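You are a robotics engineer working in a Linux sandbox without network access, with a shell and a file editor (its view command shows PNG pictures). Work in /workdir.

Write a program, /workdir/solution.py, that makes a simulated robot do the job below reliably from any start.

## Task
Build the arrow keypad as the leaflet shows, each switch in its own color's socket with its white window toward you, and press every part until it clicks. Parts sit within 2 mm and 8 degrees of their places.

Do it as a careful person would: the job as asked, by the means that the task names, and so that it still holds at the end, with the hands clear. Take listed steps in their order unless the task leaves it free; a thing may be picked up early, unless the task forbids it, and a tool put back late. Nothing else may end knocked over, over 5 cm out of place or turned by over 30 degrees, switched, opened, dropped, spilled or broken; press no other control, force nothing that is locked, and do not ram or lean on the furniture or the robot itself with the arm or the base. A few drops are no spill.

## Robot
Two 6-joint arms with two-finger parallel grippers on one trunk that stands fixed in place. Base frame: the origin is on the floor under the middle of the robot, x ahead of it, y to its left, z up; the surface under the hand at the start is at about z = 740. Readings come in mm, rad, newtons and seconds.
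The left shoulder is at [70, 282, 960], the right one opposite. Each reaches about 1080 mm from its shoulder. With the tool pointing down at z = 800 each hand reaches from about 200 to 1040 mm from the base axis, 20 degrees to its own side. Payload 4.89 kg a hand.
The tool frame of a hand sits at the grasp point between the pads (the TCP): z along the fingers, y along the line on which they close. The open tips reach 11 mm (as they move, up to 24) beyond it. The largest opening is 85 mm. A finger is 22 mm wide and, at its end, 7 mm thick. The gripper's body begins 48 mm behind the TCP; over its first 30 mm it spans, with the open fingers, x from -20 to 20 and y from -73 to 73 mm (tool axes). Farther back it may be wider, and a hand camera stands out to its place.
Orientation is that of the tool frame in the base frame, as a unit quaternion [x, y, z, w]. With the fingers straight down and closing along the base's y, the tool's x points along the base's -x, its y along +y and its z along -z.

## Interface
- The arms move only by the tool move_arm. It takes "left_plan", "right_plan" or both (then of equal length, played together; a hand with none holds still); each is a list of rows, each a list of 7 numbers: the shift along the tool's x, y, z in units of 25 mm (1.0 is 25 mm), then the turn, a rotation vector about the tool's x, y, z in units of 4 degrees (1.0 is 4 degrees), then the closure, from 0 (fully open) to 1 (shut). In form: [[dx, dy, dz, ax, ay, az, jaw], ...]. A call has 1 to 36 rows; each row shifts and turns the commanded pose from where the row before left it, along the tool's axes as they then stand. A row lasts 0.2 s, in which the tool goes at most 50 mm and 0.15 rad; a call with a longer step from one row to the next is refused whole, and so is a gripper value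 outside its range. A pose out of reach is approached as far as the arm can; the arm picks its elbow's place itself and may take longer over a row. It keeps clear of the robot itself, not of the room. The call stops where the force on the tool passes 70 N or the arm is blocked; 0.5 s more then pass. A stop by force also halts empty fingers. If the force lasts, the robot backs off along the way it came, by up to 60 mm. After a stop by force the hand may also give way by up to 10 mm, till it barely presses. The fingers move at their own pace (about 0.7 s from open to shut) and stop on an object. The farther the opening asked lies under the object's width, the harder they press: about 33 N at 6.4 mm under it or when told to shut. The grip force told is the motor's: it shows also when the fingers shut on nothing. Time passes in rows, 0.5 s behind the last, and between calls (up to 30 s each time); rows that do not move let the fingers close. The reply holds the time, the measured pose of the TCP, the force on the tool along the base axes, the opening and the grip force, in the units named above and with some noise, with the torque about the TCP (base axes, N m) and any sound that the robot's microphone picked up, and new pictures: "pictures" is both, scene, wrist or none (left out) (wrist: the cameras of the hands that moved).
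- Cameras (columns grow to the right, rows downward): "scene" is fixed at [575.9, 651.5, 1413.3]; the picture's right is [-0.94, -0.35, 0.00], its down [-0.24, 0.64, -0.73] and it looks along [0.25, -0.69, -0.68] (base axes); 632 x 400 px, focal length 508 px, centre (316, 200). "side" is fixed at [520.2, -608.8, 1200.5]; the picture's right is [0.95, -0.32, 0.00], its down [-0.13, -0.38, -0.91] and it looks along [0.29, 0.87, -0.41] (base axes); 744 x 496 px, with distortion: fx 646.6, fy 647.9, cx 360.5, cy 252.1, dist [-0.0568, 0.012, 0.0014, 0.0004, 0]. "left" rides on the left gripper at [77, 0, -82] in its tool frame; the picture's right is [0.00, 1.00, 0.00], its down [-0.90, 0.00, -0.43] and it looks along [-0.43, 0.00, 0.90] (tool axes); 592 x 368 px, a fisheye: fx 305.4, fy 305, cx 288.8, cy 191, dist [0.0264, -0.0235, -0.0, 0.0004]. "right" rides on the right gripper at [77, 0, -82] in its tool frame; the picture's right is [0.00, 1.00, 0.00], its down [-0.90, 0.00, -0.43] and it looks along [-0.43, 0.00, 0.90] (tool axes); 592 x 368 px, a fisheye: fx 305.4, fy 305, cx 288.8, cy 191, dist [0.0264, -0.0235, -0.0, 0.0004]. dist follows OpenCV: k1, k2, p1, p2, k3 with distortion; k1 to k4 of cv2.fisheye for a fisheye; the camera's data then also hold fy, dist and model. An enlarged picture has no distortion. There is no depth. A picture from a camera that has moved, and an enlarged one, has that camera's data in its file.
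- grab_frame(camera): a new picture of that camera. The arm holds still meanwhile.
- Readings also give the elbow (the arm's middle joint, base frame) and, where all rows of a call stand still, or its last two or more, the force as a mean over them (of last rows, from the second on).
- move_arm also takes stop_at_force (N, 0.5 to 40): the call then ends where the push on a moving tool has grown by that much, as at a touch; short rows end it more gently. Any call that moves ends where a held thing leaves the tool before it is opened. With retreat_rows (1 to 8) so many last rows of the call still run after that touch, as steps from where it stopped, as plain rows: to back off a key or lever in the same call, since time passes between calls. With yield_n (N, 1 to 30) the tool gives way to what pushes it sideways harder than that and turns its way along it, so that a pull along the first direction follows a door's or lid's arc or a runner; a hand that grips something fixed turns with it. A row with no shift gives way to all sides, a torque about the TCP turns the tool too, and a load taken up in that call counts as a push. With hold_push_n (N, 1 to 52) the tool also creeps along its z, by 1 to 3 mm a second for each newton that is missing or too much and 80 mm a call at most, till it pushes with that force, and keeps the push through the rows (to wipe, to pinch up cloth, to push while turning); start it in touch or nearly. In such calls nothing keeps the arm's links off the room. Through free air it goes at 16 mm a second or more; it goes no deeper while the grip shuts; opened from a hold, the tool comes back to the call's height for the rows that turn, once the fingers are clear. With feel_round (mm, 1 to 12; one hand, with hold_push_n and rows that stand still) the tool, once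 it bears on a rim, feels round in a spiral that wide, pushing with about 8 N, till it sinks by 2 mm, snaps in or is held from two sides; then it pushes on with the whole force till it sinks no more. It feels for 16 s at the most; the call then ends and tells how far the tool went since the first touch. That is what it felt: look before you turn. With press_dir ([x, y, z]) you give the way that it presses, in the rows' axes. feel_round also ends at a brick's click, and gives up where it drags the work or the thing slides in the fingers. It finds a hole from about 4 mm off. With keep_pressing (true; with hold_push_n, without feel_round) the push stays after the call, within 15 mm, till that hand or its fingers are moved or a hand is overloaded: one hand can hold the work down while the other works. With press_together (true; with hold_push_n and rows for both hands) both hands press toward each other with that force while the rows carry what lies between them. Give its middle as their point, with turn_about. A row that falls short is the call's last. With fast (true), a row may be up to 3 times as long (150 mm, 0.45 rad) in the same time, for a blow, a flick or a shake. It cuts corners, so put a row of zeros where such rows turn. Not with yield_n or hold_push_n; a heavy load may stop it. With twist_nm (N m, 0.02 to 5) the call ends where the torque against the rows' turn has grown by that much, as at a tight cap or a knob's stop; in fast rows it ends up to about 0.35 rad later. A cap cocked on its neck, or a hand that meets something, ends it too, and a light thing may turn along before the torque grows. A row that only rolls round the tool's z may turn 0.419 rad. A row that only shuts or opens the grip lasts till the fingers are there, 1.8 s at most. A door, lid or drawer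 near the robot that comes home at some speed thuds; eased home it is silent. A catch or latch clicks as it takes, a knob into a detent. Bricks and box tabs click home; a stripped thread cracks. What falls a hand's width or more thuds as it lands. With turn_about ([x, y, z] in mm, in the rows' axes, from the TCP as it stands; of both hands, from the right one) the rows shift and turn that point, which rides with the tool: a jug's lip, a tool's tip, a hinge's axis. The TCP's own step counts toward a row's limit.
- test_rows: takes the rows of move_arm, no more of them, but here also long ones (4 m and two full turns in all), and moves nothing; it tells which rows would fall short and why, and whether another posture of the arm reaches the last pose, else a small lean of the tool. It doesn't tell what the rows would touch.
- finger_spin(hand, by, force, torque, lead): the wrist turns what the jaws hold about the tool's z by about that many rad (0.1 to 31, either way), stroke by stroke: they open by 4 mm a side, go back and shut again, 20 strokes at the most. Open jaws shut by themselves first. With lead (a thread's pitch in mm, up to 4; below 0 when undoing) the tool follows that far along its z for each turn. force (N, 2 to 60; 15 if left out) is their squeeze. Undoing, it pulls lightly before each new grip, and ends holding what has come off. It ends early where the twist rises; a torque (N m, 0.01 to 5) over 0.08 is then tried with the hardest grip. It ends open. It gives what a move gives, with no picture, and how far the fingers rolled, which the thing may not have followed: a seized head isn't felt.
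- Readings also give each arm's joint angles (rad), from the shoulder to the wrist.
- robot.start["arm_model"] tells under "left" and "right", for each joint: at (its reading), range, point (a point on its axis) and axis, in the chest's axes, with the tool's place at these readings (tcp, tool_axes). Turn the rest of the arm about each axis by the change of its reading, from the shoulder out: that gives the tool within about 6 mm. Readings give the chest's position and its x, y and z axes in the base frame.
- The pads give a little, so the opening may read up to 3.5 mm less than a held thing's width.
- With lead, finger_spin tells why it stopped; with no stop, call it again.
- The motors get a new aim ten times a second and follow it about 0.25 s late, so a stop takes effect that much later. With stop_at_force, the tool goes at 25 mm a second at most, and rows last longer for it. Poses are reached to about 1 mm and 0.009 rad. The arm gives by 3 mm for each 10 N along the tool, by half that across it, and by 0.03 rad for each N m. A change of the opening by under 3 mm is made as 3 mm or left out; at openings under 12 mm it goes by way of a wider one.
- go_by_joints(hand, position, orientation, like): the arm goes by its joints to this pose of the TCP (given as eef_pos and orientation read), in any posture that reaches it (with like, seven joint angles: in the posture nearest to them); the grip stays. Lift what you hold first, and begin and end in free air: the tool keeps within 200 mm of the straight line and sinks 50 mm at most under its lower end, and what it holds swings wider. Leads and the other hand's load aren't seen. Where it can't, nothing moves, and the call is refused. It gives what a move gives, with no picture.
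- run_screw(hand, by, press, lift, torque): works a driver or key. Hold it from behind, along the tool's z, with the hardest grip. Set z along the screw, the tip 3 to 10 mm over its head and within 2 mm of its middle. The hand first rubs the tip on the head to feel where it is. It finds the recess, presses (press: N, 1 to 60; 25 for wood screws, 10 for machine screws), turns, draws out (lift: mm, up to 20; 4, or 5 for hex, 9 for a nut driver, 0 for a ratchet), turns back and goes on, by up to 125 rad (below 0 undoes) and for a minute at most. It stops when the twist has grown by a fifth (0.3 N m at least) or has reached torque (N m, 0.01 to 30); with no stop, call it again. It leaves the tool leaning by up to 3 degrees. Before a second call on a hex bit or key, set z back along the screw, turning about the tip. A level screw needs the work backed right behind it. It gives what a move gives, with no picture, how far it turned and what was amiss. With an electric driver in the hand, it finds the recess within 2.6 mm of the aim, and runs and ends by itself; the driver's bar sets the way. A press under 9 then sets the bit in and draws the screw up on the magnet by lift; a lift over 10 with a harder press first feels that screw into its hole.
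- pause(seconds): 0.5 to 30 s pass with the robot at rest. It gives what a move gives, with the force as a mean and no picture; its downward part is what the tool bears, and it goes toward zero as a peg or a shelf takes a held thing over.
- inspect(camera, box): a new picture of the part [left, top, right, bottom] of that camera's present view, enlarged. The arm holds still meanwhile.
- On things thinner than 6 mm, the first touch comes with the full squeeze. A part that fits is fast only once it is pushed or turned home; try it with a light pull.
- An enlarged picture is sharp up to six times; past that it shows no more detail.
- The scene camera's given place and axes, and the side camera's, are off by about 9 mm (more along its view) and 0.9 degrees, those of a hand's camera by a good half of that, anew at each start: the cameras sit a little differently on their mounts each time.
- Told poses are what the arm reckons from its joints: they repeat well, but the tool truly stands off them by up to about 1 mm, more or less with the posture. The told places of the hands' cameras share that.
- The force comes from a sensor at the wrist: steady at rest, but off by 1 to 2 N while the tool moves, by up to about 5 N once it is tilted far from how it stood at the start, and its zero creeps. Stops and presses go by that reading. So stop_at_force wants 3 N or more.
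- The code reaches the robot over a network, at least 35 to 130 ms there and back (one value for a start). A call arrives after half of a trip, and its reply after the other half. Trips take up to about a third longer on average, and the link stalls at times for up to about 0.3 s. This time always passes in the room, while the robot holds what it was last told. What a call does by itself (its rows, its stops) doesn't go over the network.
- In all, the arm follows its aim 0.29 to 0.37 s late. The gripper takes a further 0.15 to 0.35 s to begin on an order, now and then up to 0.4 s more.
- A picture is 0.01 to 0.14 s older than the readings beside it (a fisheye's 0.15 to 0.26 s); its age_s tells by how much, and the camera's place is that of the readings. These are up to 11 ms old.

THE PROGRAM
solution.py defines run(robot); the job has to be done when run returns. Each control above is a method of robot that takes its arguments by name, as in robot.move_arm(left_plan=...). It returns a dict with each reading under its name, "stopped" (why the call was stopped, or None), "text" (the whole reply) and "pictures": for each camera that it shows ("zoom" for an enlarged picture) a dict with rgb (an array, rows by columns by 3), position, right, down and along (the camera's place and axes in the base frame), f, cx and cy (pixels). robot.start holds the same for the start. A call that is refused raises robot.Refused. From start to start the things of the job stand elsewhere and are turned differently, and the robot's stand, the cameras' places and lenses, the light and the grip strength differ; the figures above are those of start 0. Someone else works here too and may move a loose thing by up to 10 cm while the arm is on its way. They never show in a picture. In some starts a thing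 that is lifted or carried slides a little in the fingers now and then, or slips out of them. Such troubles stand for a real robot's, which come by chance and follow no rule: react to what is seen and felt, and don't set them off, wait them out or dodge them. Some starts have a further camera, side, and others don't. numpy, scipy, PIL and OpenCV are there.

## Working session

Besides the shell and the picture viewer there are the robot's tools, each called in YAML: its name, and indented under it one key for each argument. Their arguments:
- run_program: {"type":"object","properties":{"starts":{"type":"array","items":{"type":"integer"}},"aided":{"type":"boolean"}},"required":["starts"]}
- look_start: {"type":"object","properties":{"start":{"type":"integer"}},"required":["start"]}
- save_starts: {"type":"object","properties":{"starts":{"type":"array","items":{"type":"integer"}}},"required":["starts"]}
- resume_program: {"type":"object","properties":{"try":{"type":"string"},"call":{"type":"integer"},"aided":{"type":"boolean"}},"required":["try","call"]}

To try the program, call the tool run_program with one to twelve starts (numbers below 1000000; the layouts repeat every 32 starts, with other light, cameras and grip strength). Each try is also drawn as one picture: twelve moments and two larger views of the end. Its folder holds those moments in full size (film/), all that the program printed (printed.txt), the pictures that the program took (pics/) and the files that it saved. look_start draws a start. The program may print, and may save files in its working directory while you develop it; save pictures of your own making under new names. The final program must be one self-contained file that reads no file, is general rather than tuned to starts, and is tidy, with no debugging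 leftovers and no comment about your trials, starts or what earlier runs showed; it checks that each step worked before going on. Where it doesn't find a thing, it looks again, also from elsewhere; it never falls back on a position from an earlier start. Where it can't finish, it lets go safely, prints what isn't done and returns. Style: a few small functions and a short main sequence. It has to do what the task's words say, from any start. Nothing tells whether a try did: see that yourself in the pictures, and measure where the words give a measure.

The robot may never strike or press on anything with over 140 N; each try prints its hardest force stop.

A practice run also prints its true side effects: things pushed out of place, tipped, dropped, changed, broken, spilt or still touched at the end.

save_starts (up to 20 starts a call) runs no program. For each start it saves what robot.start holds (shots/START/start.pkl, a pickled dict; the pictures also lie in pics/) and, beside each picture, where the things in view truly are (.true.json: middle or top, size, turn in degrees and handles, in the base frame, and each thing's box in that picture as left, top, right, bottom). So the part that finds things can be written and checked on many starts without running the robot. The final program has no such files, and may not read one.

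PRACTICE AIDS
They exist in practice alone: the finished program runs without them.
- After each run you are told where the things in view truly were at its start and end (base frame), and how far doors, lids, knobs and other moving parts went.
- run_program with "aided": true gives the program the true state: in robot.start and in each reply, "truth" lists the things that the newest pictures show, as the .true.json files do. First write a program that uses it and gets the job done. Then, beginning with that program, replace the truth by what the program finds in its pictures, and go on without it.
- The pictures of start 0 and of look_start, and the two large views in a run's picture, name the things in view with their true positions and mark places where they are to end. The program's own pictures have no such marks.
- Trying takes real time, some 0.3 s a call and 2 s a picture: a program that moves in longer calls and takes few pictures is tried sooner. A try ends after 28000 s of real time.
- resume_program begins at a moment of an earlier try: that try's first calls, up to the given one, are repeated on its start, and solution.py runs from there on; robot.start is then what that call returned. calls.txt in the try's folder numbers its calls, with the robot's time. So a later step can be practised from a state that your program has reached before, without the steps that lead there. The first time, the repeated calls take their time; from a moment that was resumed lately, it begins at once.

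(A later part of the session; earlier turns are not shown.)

run_program:
  starts: [100,101,102,103,104,105,106,107,108,109,110,111]

```text
start 100: the program ran to its end; ended at 998 s after 407 calls; force stops 0; side effects: none; picture: runs/024_start100/film.png
truly, at the start (base frame, mm): keypad case middle [605.0, -1.0, 762.0], turned 71.0 degrees; purple controller module middle [546.0, -160.0, 747.0], turned -138.0 degrees; display module middle [851.0, -114.0, 756.0], turned -178.0 degrees; blue key switch middle [792.0, 2.0, 759.0], turned 32.0 degrees; red key switch middle [852.0, 71.0, 759.0], turned 159.0 degrees; yellow key switch middle [773.0, 250.0, 749.0], turned -139.0 degrees; green key switch middle [897.0, -54.0, 748.0], turned 62.0 degrees; blue keycap middle [810.0, 84.0, 756.0], turned 115.0 degrees; red keycap middle [784.0, -57.0, 756.0], turned -103.0 degrees; yellow keycap middle [873.0, 162.0, 756.0], turned -113.0 degrees; green keycap middle [728.0, 37.0, 756.0], turned -55.0 degrees; knurled knob middle [745.0, -181.0, 758.0], turned 42.0 degrees; knurled knob middle [670.0, -197.0, 758.0], turned 59.0 degrees; red processor card middle [715.0, -292.0, 781.0], turned 180.0 degrees; blue serial card middle [683.0, -292.0, 781.0], turned 180.0 degrees; white video card middle [747.0, -292.0, 781.0], turned 180.0 degrees
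truly, at the end (base frame, mm): keypad case middle [529.0, 30.0, 756.0], turned -90.0 degrees; purple controller module middle [529.0, 90.0, 769.0], turned -90.0 degrees; display module middle [560.0, 32.0, 769.0], turned -90.0 degrees; blue key switch middle [499.0, 17.0, 761.0], turned -90.0 degrees; red key switch middle [521.0, 18.0, 761.0], turned -90.0 degrees; yellow key switch middle [499.0, 39.0, 761.0], turned -90.0 degrees; green key switch middle [499.0, -5.0, 761.0], turned -90.0 degrees; blue keycap middle [499.0, 17.0, 773.0], turned -90.0 degrees; red keycap middle [521.0, 18.0, 773.0], turned -90.0 degrees; yellow keycap middle [499.0, 39.0, 773.0], turned -90.0 degrees; green keycap middle [499.0, -5.0, 773.0], turned -90.0 degrees; knurled knob middle [557.0, -34.0, 771.0], turned 73.0 degrees; knurled knob middle [517.0, -34.0, 771.0], turned 90.0 degrees; blue serial card middle [683.0, -292.0, 781.0], turned 180.0 degrees; red processor card middle [715.0, -292.0, 781.0], turned 180.0 degrees; blue usb lead middle [690.0, 340.0, 743.0]
The keypad is built.

start 101: the program ran to its end; ended at 1082 s after 440 calls; force stops 0; side effects: none; picture: runs/024_start101/film.png
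truly, at the start (base frame, mm): keypad case middle [795.0, -52.0, 766.0], turned 93.0 degrees; purple controller module middle [594.0, -52.0, 747.0], turned 12.0 degrees; display module middle [736.0, -253.0, 756.0], turned -125.0 degrees; blue key switch middle [714.0, -177.0, 759.0], turned -47.0 degrees; red key switch middle [907.0, 18.0, 759.0], turned 118.0 degrees; yellow key switch middle [902.0, -183.0, 759.0], turned -167.0 degrees; green key switch middle [901.0, 142.0, 759.0], turned 154.0 degrees; blue keycap middle [649.0, 178.0, 746.0], turned 19.0 degrees; red keycap middle [711.0, 186.0, 746.0], turned 147.0 degrees; yellow keycap middle [654.0, -10.0, 746.0], turned 50.0 degrees; green keycap middle [698.0, 93.0, 756.0], turned 42.0 degrees; knurled knob middle [811.0, 67.0, 758.0], turned -24.0 degrees; knurled knob middle [936.0, -257.0, 752.0], turned -93.0 degrees; blue serial card middle [733.0, -342.0, 781.0], turned 180.0 degrees; red processor card middle [765.0, -342.0, 781.0], turned 180.0 degrees; white video card middle [797.0, -342.0, 781.0], turned 180.0 degrees
truly, at the end (base frame, mm): keypad case middle [515.0, -228.0, 756.0], turned -90.0 degrees; purple controller module middle [516.0, -168.0, 769.0], turned -90.0 degrees; display module middle [547.0, -226.0, 769.0], turned -90.0 degrees; blue key switch middle [485.0, -240.0, 761.0], turned -90.0 degrees; red key switch middle [507.0, -240.0, 761.0], turned -90.0 degrees; yellow key switch middle [485.0, -218.0, 761.0], turned -90.0 degrees; green key switch middle [485.0, -262.0, 761.0], turned -90.0 degrees; blue keycap middle [485.0, -240.0, 773.0], turned -90.0 degrees; red keycap middle [507.0, -240.0, 773.0], turned -89.0 degrees; yellow keycap middle [485.0, -218.0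, 773.0], turned -91.0 degrees; green keycap middle [485.0, -262.0, 773.0], turned -91.0 degrees; knurled knob middle [503.0, -292.0, 771.0], turned -54.0 degrees; knurled knob middle [543.0, -292.0, 771.0], turned -106.0 degrees
The keypad is built.

start 102: the program ran to its end; ended at 996 s after 421 calls; force stops 0; side effects: none; picture: runs/024_start102/film.png
truly, at the start (base frame, mm): keypad case middle [836.0, -60.0, 766.0], turned 162.0 degrees; purple controller module middle [691.0, -203.0, 757.0], turned -138.0 degrees; display module middle [802.0, -183.0, 756.0], turned -28.0 degrees; blue key switch middle [836.0, 119.0, 759.0], turned -5.0 degrees; red key switch middle [700.0, 17.0, 759.0], turned 93.0 degrees; yellow key switch middle [865.0, 78.0, 759.0], turned 121.0 degrees; green key switch middle [708.0, 65.0, 759.0], turned 160.0 degrees; blue keycap middle [908.0, -177.0, 756.0], turned -56.0 degrees; red keycap middle [669.0, -19.0, 746.0], turned 6.0 degrees; yellow keycap middle [594.0, 58.0, 746.0], turned -80.0 degrees; green keycap middle [814.0, 199.0, 746.0], turned -68.0 degrees; knurled knob middle [906.0, -244.0, 758.0], turned -138.0 degrees; knurled knob middle [690.0, -127.0, 758.0], turned -48.0 degrees; blue serial card middle [733.0, -342.0, 781.0], turned 180.0 degrees; red processor card middle [765.0, -342.0, 781.0], turned 180.0 degrees; white video card middle [797.0, -342.0, 781.0], turned 180.0 degrees
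truly, at the end (base frame, mm): keypad case middle [539.0, -173.0, 756.0], turned -90.0 degrees; purple controller module middle [540.0, -113.0, 769.0], turned -90.0 degrees; display module middle [570.0, -171.0, 769.0], turned -90.0 degrees; blue key switch middle [509.0, -185.0, 761.0], turned -90.0 degrees; red key switch middle [531.0, -185.0, 761.0], turned -90.0 degrees; yellow key switch middle [509.0, -163.0, 761.0], turned -90.0 degrees; green key switch middle [509.0, -207.0, 761.0], turned -90.0 degrees; blue keycap middle [509.0, -185.0, 773.0], turned -91.0 degrees; red keycap middle [531.0, -185.0, 773.0], turned -91.0 degrees; yellow keycap middle [509.0, -163.0, 773.0], turned -90.0 degrees; green keycap middle [509.0, -207.0, 773.0], turned -89.0 degrees; knurled knob middle [566.0, -237.0, 771.0], turned -163.0 degrees; knurled knob middle [526.0, -237.0, 771.0], turned -48.0 degrees
The keypad is built.

start 103: the program ran to its end; ended at 1166 s after 479 calls; force stops 0; side effects: none; picture: runs/024_start103/film.png
truly, at the start (base frame, mm): keypad case middle [723.0, -59.0, 766.0], turned -88.0 degrees; purple controller module middle [815.0, -47.0, 757.0], turned -167.0 degrees; display module middle [632.0, -272.0, 756.0], turned 177.0 degrees; blue key switch middle [836.0, 33.0, 749.0], turned -7.0 degrees; red key switch middle [485.0, 79.0, 749.0], turned 128.0 degrees; yellow key switch middle [619.0, -47.0, 759.0], turned -85.0 degrees; green key switch middle [603.0, 8.0, 759.0], turned 80.0 degrees; blue keycap middle [823.0, 123.0, 756.0], turned -121.0 degrees; red keycap middle [579.0, -98.0, 753.0], turned 57.0 degrees; yellow keycap middle [564.0, -7.0, 746.0], turned -89.0 degrees; green keycap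 middle [623.0, 119.0, 756.0], turned -118.0 degrees; knurled knob middle [618.0, -170.0, 758.0], turned -73.0 degrees; knurled knob middle [811.0, -243.0, 758.0], turned -126.0 degrees; blue serial card middle [633.0, -342.0, 781.0], turned 180.0 degrees; red processor card middle [665.0, -342.0, 781.0], turned 180.0 degrees; white video card middle [697.0, -342.0, 781.0], turned 180.0 degrees
truly, at the end (base frame, mm): keypad case middle [724.0, -59.0, 766.0], turned -88.0 degrees; purple controller module middle [723.0, 1.0, 779.0], turned -88.0 degrees; display module middle [755.0, -56.0, 779.0], turned -88.0 degrees; blue key switch middle [694.0, -72.0, 771.0], turned -88.0 degrees; red key switch middle [716.0, -72.0, 771.0], turned -88.0 degrees; yellow key switch middle [693.0, -50.0, 771.0], turned -88.0 degrees; green key switch middle [695.0, -94.0, 771.0], turned -88.0 degrees; blue keycap middle [694.0, -72.0, 783.0], turned -88.0 degrees; red keycap middle [716.0, -72.0, 783.0], turned -88.0 degrees; yellow keycap middle [693.0, -50.0, 783.0], turned -89.0 degrees; green keycap middle [695.0, -94.0, 783.0], turned -89.0 degrees; knurled knob middle [714.0, -124.0, 781.0], turned -73.0 degrees; knurled knob middle [754.0, -122.0, 781.0], turned -127.0 degrees; blue serial card middle [633.0, -342.0, 781.0], turned 180.0 degrees; red processor card middle [665.0, -342.0, 781.0], turned 180.0 degrees; blue usb lead middle [640.0, 290.0, 743.0]
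The keypad is built.

start 104: the program ran to its end; ended at 1239 s after 497 calls; force stops 0; side effects: none; picture: runs/024_start104/film.png
truly, at the start (base frame, mm): keypad case middle [893.0, 73.0, 766.0], turned 1.0 degrees; purple controller module middle [920.0, -97.0, 757.0], turned -114.0 degrees; display module middle [938.0, -164.0, 756.0], turned 36.0 degrees; blue key switch middle [867.0, 153.0, 759.0], turned 71.0 degrees; red key switch middle [832.0, 298.0, 749.0], turned -154.0 degrees; yellow key switch middle [752.0, 182.0, 759.0], turned -147.0 degrees; green key switch middle [709.0, 105.0, 749.0], turned 49.0 degrees; blue keycap middle [758.0, 42.0, 756.0], turned 60.0 degrees; red keycap middle [656.0, 66.0, 746.0], turned -146.0 degrees; yellow keycap middle [971.0, -49.0, 756.0], turned -135.0 degrees; green keycap middle [763.0, -24.0, 756.0], turned 156.0 degrees; knurled knob middle [752.0, -168.0, 758.0], turned -169.0 degrees; knurled knob middle [707.0, -32.0, 748.0], turned -20.0 degrees; blue serial card middle [783.0, -242.0, 781.0], turned 180.0 degrees; blue usb lead middle [790.0, 390.0, 743.0]; red processor card middle [815.0, -242.0, 781.0], turned 180.0 degrees
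truly, at the end (base frame, mm): keypad case middle [593.0, -95.0, 756.0], turned -90.0 degrees; purple controller module middle [594.0, -35.0, 769.0], turned -90.0 degrees; display module middle [625.0, -93.0, 769.0], turned -90.0 degrees; blue key switch middle [563.0, -107.0, 761.0], turned -90.0 degrees; red key switch middle [585.0, -107.0, 761.0], turned -90.0 degrees; yellow key switch middle [563.0, -85.0, 761.0], turned -91.0 degrees; green key switch middle [563.0, -129.0, 761.0], turned -90.0 degrees; blue keycap middle [563.0, -107.0, 773.0], turned -90.0 degrees; red keycap middle [585.0, -107.0, 773.0], turned -90.0 degrees; yellow keycap middle [563.0, -85.0, 773.0], turned -92.0 degrees; green keycap middle [563.0, -129.0, 773.0], turned -90.0 degrees; knurled knob middle [621.0, -159.0, 771.0], turned -139.0 degrees; knurled knob middle [581.0, -159.0, 771.0], turned 13.0 degrees
The keypad is built.

start 105: the program ran to its end; ended at 1321 s after 550 calls; force stops 0; side effects: none; picture: runs/024_start105/film.png
truly, at the start (base frame, mm): keypad case middle [705.0, -20.0, 766.0], turned -90.0 degrees; purple controller module middle [601.0, -177.0, 757.0], turned 42.0 degrees; display module middle [749.0, -164.0, 756.0], turned 81.0 degrees; blue key switch middle [616.0, 123.0, 759.0], turned 134.0 degrees; red key switch middle [702.0, 235.0, 749.0], turned 169.0 degrees; yellow key switch middle [530.0, -60.0, 749.0], turned -157.0 degrees; green key switch middle [712.0, -128.0, 759.0], turned -3.0 degrees; blue keycap middle [662.0, 268.0, 746.0], turned 56.0 degrees; red keycap middle [566.0, 198.0, 746.0], turned 134.0 degrees; yellow keycap middle [803.0, 19.0, 756.0], turned 43.0 degrees; green keycap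 middle [575.0, 85.0, 751.0], turned 67.0 degrees; knurled knob middle [823.0, -111.0, 758.0], turned 44.0 degrees; knurled knob middle [599.0, -7.0, 758.0], turned -47.0 degrees; red processor card middle [665.0, -292.0, 781.0], turned 180.0 degrees; blue serial card middle [633.0, -292.0, 781.0], turned 180.0 degrees; white video card middle [697.0, -292.0, 781.0], turned 180.0 degrees
truly, at the end (base frame, mm): keypad case middle [706.0, -20.0, 766.0], turned -90.0 degrees; purple controller module middle [706.0, 40.0, 779.0], turned -90.0 degrees; display module middle [737.0, -18.0, 779.0], turned -90.0 degrees; blue key switch middle [676.0, -32.0, 771.0], turned -90.0 degrees; red key switch middle [698.0, -32.0, 771.0], turned -90.0 degrees; yellow key switch middle [676.0, -10.0, 771.0], turned -90.0 degrees; green key switch middle [676.0, -54.0, 771.0], turned -90.0 degrees; blue keycap middle [676.0, -32.0, 783.0], turned -90.0 degrees; red keycap middle [698.0, -32.0, 783.0], turned -90.0 degrees; yellow keycap middle [676.0, -10.0, 783.0], turned -90.0 degrees; green keycap middle [676.0, -54.0, 783.0], turned -90.0 degrees; knurled knob middle [734.0, -84.0, 781.0], turned 45.0 degrees; knurled knob middle [694.0, -84.0, 781.0], turned -77.0 degrees; blue serial card middle [633.0, -292.0, 781.0], turned 180.0 degrees; red processor card middle [665.0, -292.0, 781.0], turned 180.0 degrees; blue usb lead middle [640.0, 340.0, 743.0]
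The keypad is built.

start 106: the program ran to its end; ended at 1293 s after 526 calls; force stops 0; side effects: none; picture: runs/024_start106/film.png
truly, at the start (base frame, mm): keypad case middle [805.0, -70.0, 766.0], turned -90.0 degrees; purple controller module middle [759.0, -244.0, 757.0], turned 147.0 degrees; display module middle [603.0, -42.0, 746.0], turned 120.0 degrees; blue key switch middle [835.0, 178.0, 749.0], turned -178.0 degrees; red key switch middle [720.0, 198.0, 749.0], turned 49.0 degrees; yellow key switch middle [701.0, -17.0, 759.0], turned 101.0 degrees; green key switch middle [811.0, 139.0, 759.0], turned -124.0 degrees; blue keycap middle [844.0, 65.0, 756.0], turned 57.0 degrees; red keycap middle [955.0, -63.0, 746.0], turned 176.0 degrees; yellow keycap middle [770.0, 202.0, 746.0], turned 70.0 degrees; green keycap middle [705.0, 126.0, 756.0], turned -119.0 degrees; knurled knob middle [899.0, -228.0, 758.0], turned 82.0 degrees; knurled knob middle [703.0, -269.0, 758.0], turned -35.0 degrees; blue serial card middle [733.0, -342.0, 781.0], turned 180.0 degrees; red processor card middle [765.0, -342.0, 781.0], turned 180.0 degrees; white video card middle [797.0, -342.0, 781.0], turned 180.0 degrees
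truly, at the end (base frame, mm): keypad case middle [806.0, -70.0, 766.0], turned -90.0 degrees; purple controller module middle [806.0, -10.0, 779.0], turned -90.0 degrees; display module middle [837.0, -68.0, 779.0], turned -90.0 degrees; blue key switch middle [776.0, -82.0, 771.0], turned -90.0 degrees; red key switch middle [798.0, -82.0, 771.0], turned -90.0 degrees; yellow key switch middle [776.0, -60.0, 771.0], turned -90.0 degrees; green key switch middle [776.0, -104.0, 771.0], turned -90.0 degrees; blue keycap middle [776.0, -82.0, 783.0], turned -88.0 degrees; red keycap middle [798.0, -82.0, 783.0], turned -90.0 degrees; yellow keycap middle [776.0, -60.0, 783.0], turned -90.0 degrees; green keycap middle [776.0, -104.0, 783.0], turned -89.0 degrees; knurled knob middle [834.0, -134.0, 781.0], turned 81.0 degrees; knurled knob middle [794.0, -134.0, 781.0], turned -18.0 degrees
The keypad is built.

start 107: the program ran to its end; ended at 1190 s after 480 calls; force stops 0; side effects: none; picture: runs/024_start107/film.png
truly, at the start (base frame, mm): keypad case middle [705.0, -220.0, 766.0], turned -90.0 degrees; purple controller module middle [641.0, -388.0, 757.0], turned 41.0 degrees; display module middle [819.0, -408.0, 751.0], turned 18.0 degrees; blue key switch middle [575.0, -81.0, 748.0], turned 82.0 degrees; red key switch middle [804.0, -118.0, 759.0], turned -31.0 degrees; yellow key switch middle [508.0, -230.0, 749.0], turned 33.0 degrees; green key switch middle [631.0, -61.0, 759.0], turned -22.0 degrees; blue keycap middle [781.0, -40.0, 756.0], turned 45.0 degrees; red keycap middle [818.0, -302.0, 756.0], turned -77.0 degrees; yellow keycap middle [772.0, 13.0, 746.0], turned -166.0 degrees; green keycap middle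 [634.0, 63.0, 746.0], turned -168.0 degrees; knurled knob middle [606.0, -219.0, 758.0], turned -42.0 degrees; knurled knob middle [516.0, -275.0, 748.0], turned 65.0 degrees; blue usb lead middle [640.0, 140.0, 743.0]; white video card middle [697.0, -492.0, 781.0], turned 180.0 degrees; yellow clock card middle [729.0, -492.0, 781.0], turned 180.0 degrees
truly, at the end (base frame, mm): keypad case middle [707.0, -220.0, 766.0], turned -90.0 degrees; purple controller module middle [707.0, -160.0, 779.0], turned -90.0 degrees; display module middle [738.0, -218.0, 779.0], turned -90.0 degrees; blue key switch middle [677.0, -232.0, 771.0], turned -90.0 degrees; red key switch middle [699.0, -232.0, 771.0], turned -90.0 degrees; yellow key switch middle [677.0, -210.0, 771.0], turned -90.0 degrees; green key switch middle [677.0, -254.0, 771.0], turned -90.0 degrees; blue keycap middle [677.0, -232.0, 783.0], turned -90.0 degrees; red keycap middle [699.0, -232.0, 783.0], turned -90.0 degrees; yellow keycap middle [677.0, -210.0, 783.0], turned -90.0 degrees; green keycap middle [677.0, -254.0, 783.0], turned -90.0 degrees; knurled knob middle [735.0, -284.0, 781.0], turned -43.0 degrees; knurled knob middle [695.0, -284.0, 781.0], turned 66.0 degrees; green audio lead middle [640.0, 270.0, 743.0]; blue serial card middle [633.0, -492.0, 781.0], turned 180.0 degrees; blue usb lead middle [640.0, 140.0, 743.0]
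The keypad is built.

start 108: the program ran to its end; ended at 1262 s after 520 calls; force stops 0; side effects: none; picture: runs/024_start108/film.png
truly, at the start (base frame, mm): keypad case middle [785.0, 23.0, 766.0], turned -78.0 degrees; purple controller module middle [673.0, 23.0, 753.0], turned -69.0 degrees; display module middle [896.0, -92.0, 756.0], turned 112.0 degrees; blue key switch middle [842.0, 215.0, 759.0], turned -96.0 degrees; red key switch middle [800.0, 238.0, 759.0], turned -122.0 degrees; yellow key switch middle [792.0, 200.0, 759.0], turned 130.0 degrees; green key switch middle [887.0, 198.0, 759.0], turned -129.0 degrees; blue keycap middle [946.0, 160.0, 748.0], turned 99.0 degrees; red keycap middle [931.0, -37.0, 752.0], turned 108.0 degrees; yellow keycap middle [795.0, 282.0, 746.0], turned 179.0 degrees; green keycap middle [670.0, 241.0, 748.0], turned -12.0 degrees; knurled knob middle [662.0, -57.0, 748.0], turned -140.0 degrees; knurled knob middle [628.0, -127.0, 748.0], turned -158.0 degrees; blue serial card middle [733.0, -242.0, 781.0], turned 180.0 degrees; red processor card middle [765.0, -242.0, 781.0], turned 180.0 degrees; white video card middle [797.0, -242.0, 781.0], turned 180.0 degrees
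truly, at the end (base frame, mm): keypad case middle [522.0, 24.0, 756.0], turned -90.0 degrees; purple controller module middle [522.0, 84.0, 769.0], turned -90.0 degrees; display module middle [553.0, 26.0, 769.0], turned -90.0 degrees; blue key switch middle [492.0, 12.0, 761.0], turned -89.0 degrees; red key switch middle [514.0, 12.0, 761.0], turned -90.0 degrees; yellow key switch middle [492.0, 34.0, 761.0], turned -90.0 degrees; green key switch middle [492.0, -10.0, 761.0], turned -89.0 degrees; blue keycap middle [492.0, 12.0, 773.0], turned -89.0 degrees; red keycap middle [514.0, 12.0, 773.0], turned -89.0 degrees; yellow keycap middle [492.0, 34.0, 773.0], turned -89.0 degrees; green keycap middle [492.0, -10.0, 773.0], turned -90.0 degrees; knurled knob middle [510.0, -40.0, 771.0], turned -110.0 degrees; knurled knob middle [550.0, -40.0, 771.0], turned -128.0 degrees
The keypad is built.

start 109: the program ran to its end; ended at 1137 s after 483 calls; force stops 0; side effects: none; picture: runs/024_start109/film.png
truly, at the start (base frame, mm): keypad case middle [797.0, -17.0, 766.0], turned 123.0 degrees; purple controller module middle [765.0, -218.0, 757.0], turned -179.0 degrees; display module middle [865.0, -148.0, 751.0], turned 174.0 degrees; blue key switch middle [695.0, 182.0, 749.0], turned 105.0 degrees; red key switch middle [574.0, 113.0, 749.0], turned 146.0 degrees; yellow key switch middle [801.0, -254.0, 759.0], turned -14.0 degrees; green key switch middle [806.0, 182.0, 749.0], turned 146.0 degrees; blue keycap middle [619.0, -115.0, 748.0], turned -109.0 degrees; red keycap middle [590.0, -128.0, 746.0], turned 74.0 degrees; yellow keycap middle [613.0, 253.0, 746.0], turned 100.0 degrees; green keycap middle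 [748.0, 109.0, 756.0], turned 107.0 degrees; knurled knob middle [648.0, -217.0, 758.0], turned 124.0 degrees; knurled knob middle [580.0, -189.0, 748.0], turned 33.0 degrees; blue usb lead middle [690.0, 290.0, 743.0]; blue usb plug middle [792.0, 258.0, 745.0], turned -90.0 degrees; green audio lead middle [690.0, 420.0, 743.0]
truly, at the end (base frame, mm): keypad case middle [467.0, -12.0, 756.0], turned -90.0 degrees; purple controller module middle [468.0, 48.0, 769.0], turned -90.0 degrees; display module middle [498.0, -10.0, 769.0], turned -90.0 degrees; blue key switch middle [437.0, -24.0, 761.0], turned -90.0 degrees; red key switch middle [459.0, -24.0, 761.0], turned -90.0 degrees; yellow key switch middle [437.0, -2.0, 761.0], turned -91.0 degrees; green key switch middle [436.0, -46.0, 761.0], turned -90.0 degrees; blue keycap middle [437.0, -24.0, 773.0], turned -90.0 degrees; red keycap middle [459.0, -24.0, 773.0], turned -90.0 degrees; yellow keycap middle [437.0, -2.0, 773.0], turned -91.0 degrees; green keycap middle [436.0, -46.0, 773.0], turned -91.0 degrees; knurled knob middle [454.0, -76.0, 771.0], turned 126.0 degrees; knurled knob middle [494.0, -76.0, 771.0], turned 33.0 degrees; blue serial card middle [683.0, -342.0, 781.0], turned 180.0 degrees; red processor card middle [715.0, -342.0, 781.0], turned 180.0 degrees; blue usb lead middle [690.0, 290.0, 743.0]
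The keypad is built.

start 110: the program ran to its end; ended at 992 s after 394 calls; force stops 0; side effects: none; picture: runs/024_start110/film.png
truly, at the start (base frame, mm): keypad case middle [684.0, -76.0, 764.0], turned -43.0 degrees; purple controller module middle [802.0, 109.0, 757.0], turned 49.0 degrees; display module middle [900.0, -186.0, 756.0], turned 63.0 degrees; blue key switch middle [895.0, 69.0, 759.0], turned 175.0 degrees; red key switch middle [803.0, 204.0, 749.0], turned 35.0 degrees; yellow key switch middle [867.0, 132.0, 759.0], turned -79.0 degrees; green key switch middle [709.0, 216.0, 749.0], turned -77.0 degrees; blue keycap middle [752.0, -243.0, 756.0], turned 161.0 degrees; red keycap middle [908.0, 119.0, 756.0], turned 15.0 degrees; yellow keycap middle [872.0, -131.0, 756.0], turned -156.0 degrees; green keycap middle [814.0, 15.0, 756.0], turned -128.0 degrees; knurled knob middle [890.0, -273.0, 758.0], turned 30.0 degrees; knurled knob middle [837.0, -262.0, 758.0], turned 23.0 degrees; blue serial card middle [733.0, -342.0, 781.0], turned 180.0 degrees; red processor card middle [765.0, -342.0, 781.0], turned 180.0 degrees; white video card middle [797.0, -342.0, 781.0], turned 180.0 degrees
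truly, at the end (base frame, mm): keypad case middle [582.0, -78.0, 756.0], turned -91.0 degrees; purple controller module middle [583.0, -18.0, 769.0], turned -91.0 degrees; display module middle [613.0, -76.0, 769.0], turned -91.0 degrees; blue key switch middle [552.0, -89.0, 761.0], turned -91.0 degrees; red key switch middle [574.0, -89.0, 761.0], turned -91.0 degrees; yellow key switch middle [552.0, -67.0, 761.0], turned -90.0 degrees; green key switch middle [552.0, -111.0, 761.0], turned -90.0 degrees; blue keycap middle [552.0, -89.0, 773.0], turned -90.0 degrees; red keycap middle [574.0, -89.0, 773.0], turned -91.0 degrees; yellow keycap middle [552.0, -67.0, 773.0], turned -90.0 degrees; green keycap middle [552.0, -111.0, 773.0], turned -90.0 degrees; knurled knob middle [609.0, -142.0, 771.0], turned 5.0 degrees; knurled knob middle [569.0, -141.0, 771.0], turned -67.0 degrees
The keypad is built.

start 111: the program ran to its end; ended at 1340 s after 552 calls; force stops 0; side effects: none; picture: runs/024_start111/film.png
truly, at the start (base frame, mm): keypad case middle [805.0, 30.0, 766.0], turned -90.0 degrees; purple controller module middle [909.0, 39.0, 757.0], turned 163.0 degrees; display module middle [565.0, -34.0, 746.0], turned -100.0 degrees; blue key switch middle [540.0, 151.0, 749.0], turned -128.0 degrees; red key switch middle [917.0, 161.0, 759.0], turned 85.0 degrees; yellow key switch middle [941.0, -88.0, 749.0], turned 77.0 degrees; green key switch middle [722.0, 119.0, 759.0], turned 65.0 degrees; blue keycap middle [660.0, -5.0, 746.0], turned 105.0 degrees; red keycap middle [886.0, -45.0, 756.0], turned 31.0 degrees; yellow keycap middle [951.0, 117.0, 746.0], turned -70.0 degrees; green keycap middle [886.0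, 277.0, 746.0], turned 116.0 degrees; knurled knob middle [700.0, -39.0, 758.0], turned -164.0 degrees; knurled knob middle [614.0, 129.0, 748.0], turned -38.0 degrees; blue serial card middle [733.0, -242.0, 781.0], turned 180.0 degrees; red processor card middle [765.0, -242.0, 781.0], turned 180.0 degrees; white video card middle [797.0, -242.0, 781.0], turned 180.0 degrees
truly, at the end (base frame, mm): keypad case middle [806.0, 30.0, 766.0], turned -90.0 degrees; purple controller module middle [807.0, 90.0, 779.0], turned -90.0 degrees; display module middle [837.0, 31.0, 779.0], turned -90.0 degrees; blue key switch middle [776.0, 18.0, 771.0], turned -90.0 degrees; red key switch middle [798.0, 18.0, 771.0], turned -91.0 degrees; yellow key switch middle [776.0, 40.0, 771.0], turned -91.0 degrees; green key switch middle [776.0, -4.0, 771.0], turned -91.0 degrees; blue keycap middle [776.0, 18.0, 783.0], turned -90.0 degrees; red keycap middle [798.0, 18.0, 783.0], turned -90.0 degrees; yellow keycap middle [776.0, 40.0, 783.0], turned -92.0 degrees; green keycap middle [776.0, -4.0, 783.0], turned -91.0 degrees; knurled knob middle [794.0, -34.0, 781.0], turned 165.0 degrees; knurled knob middle [834.0, -34.0, 781.0], turned -68.0 degrees
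The keypad is built.
```

View /workdir/runs/024_start104/film.png

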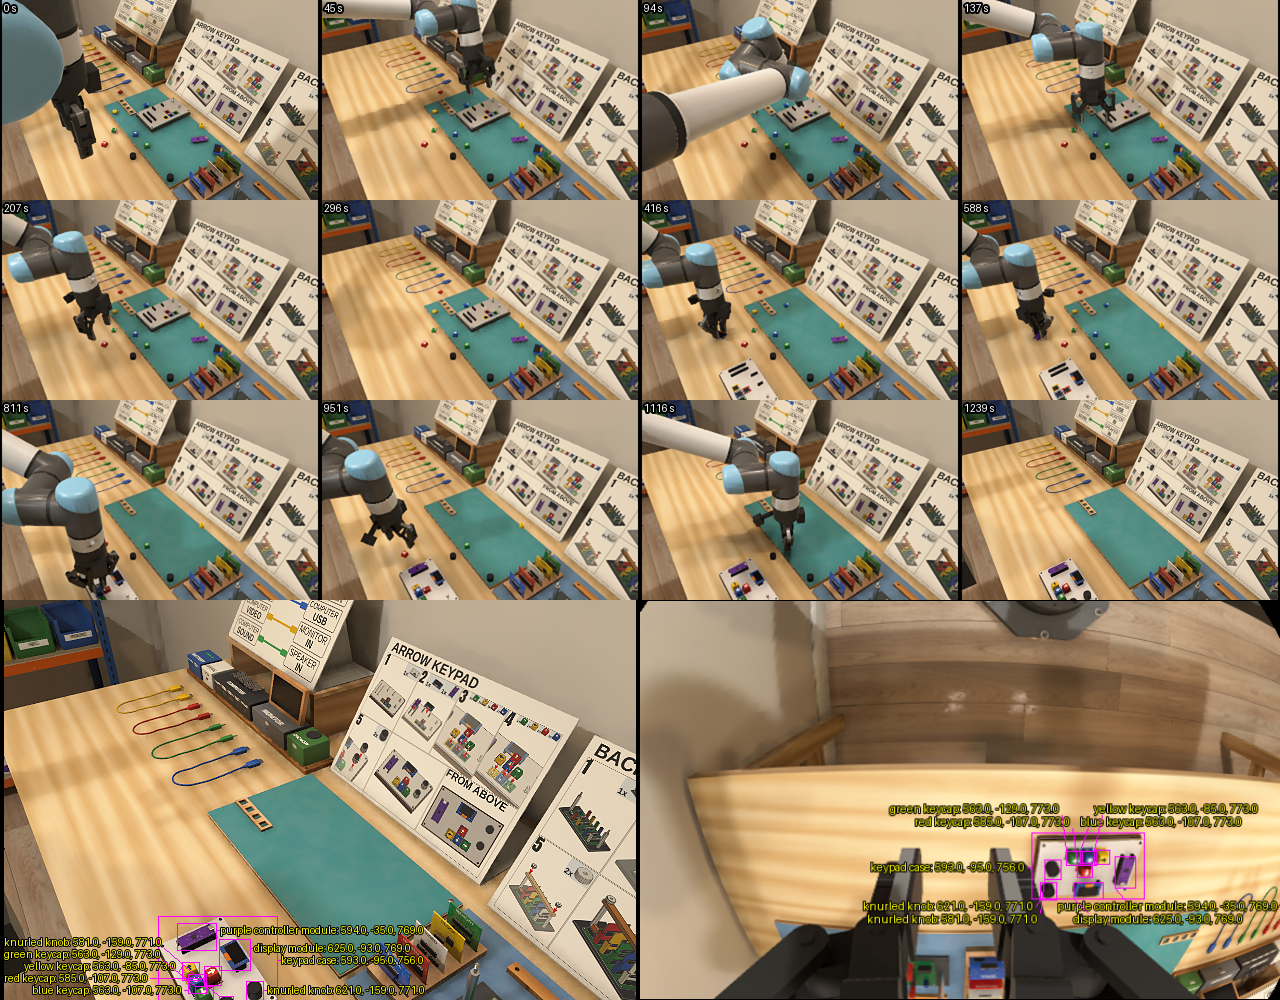

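```bash
cd /workdir; ls runs/024_start104 runs/024_start104/film; head -20 runs/024_start104/calls.txt | cut -c1-220; tail -5 runs/024_start104/calls.txt | cut -c1-220; cat runs/024_start104/printed.txt | cut -c1-300; du -sh runs/024*
```

```text
runs/024_start104:
calls.txt
film
film.png
pics
printed.txt
solution.py

runs/024_start104/film:
00_0s.png
01_45s.png
02_94s.png
03_137s.png
04_207s.png
05_296s.png
06_416s.png
07_588s.png
08_811s.png
09_951s.png
10_1116s.png
11_1239s.png
1 4.4 s move_arm
2 7.2 s move_arm
3 7.3 s grab_frame
4 11.7 s move_arm
5 15.7 s move_arm
6 15.8 s grab_frame
7 19.9 s move_arm
8 20.0 s grab_frame
9 23.0 s move_arm
10 23.1 s grab_frame
11 28.9 s move_arm
12 33.1 s move_arm
13 33.2 s grab_frame
14 36.2 s move_arm
15 36.3 s grab_frame
16 44.8 s move_arm
17 44.9 s inspect
18 49.5 s move_arm
19 49.6 s inspect
20 54.9 s move_arm
493 1227.9 s move_arm
494 1230.0 s move_arm
495 1230.1 s inspect
496 1236.0 s move_arm
497 1239.2 s move_arm
The keypad is built.
45M	runs/024_start100
52M	runs/024_start101
45M	runs/024_start102
52M	runs/024_start103
64M	runs/024_start104
60M	runs/024_start105
60M	runs/024_start106
59M	runs/024_start107
53M	runs/024_start108
50M	runs/024_start109
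41M	runs/024_start110
58M	runs/024_start111
```

```bash
cd /workdir; mkdir -p keep; ls runs/024_start104/pics | tail -3; cp runs/024_start104/pics/$(ls runs/024_start104/pics | grep png | tail -1) keep/last104.png; rm -rf runs/024*/pics; cp solution.py keep/solution_024.py
```

```text
538_zoom.png
550_zoom.json
550_zoom.png
```

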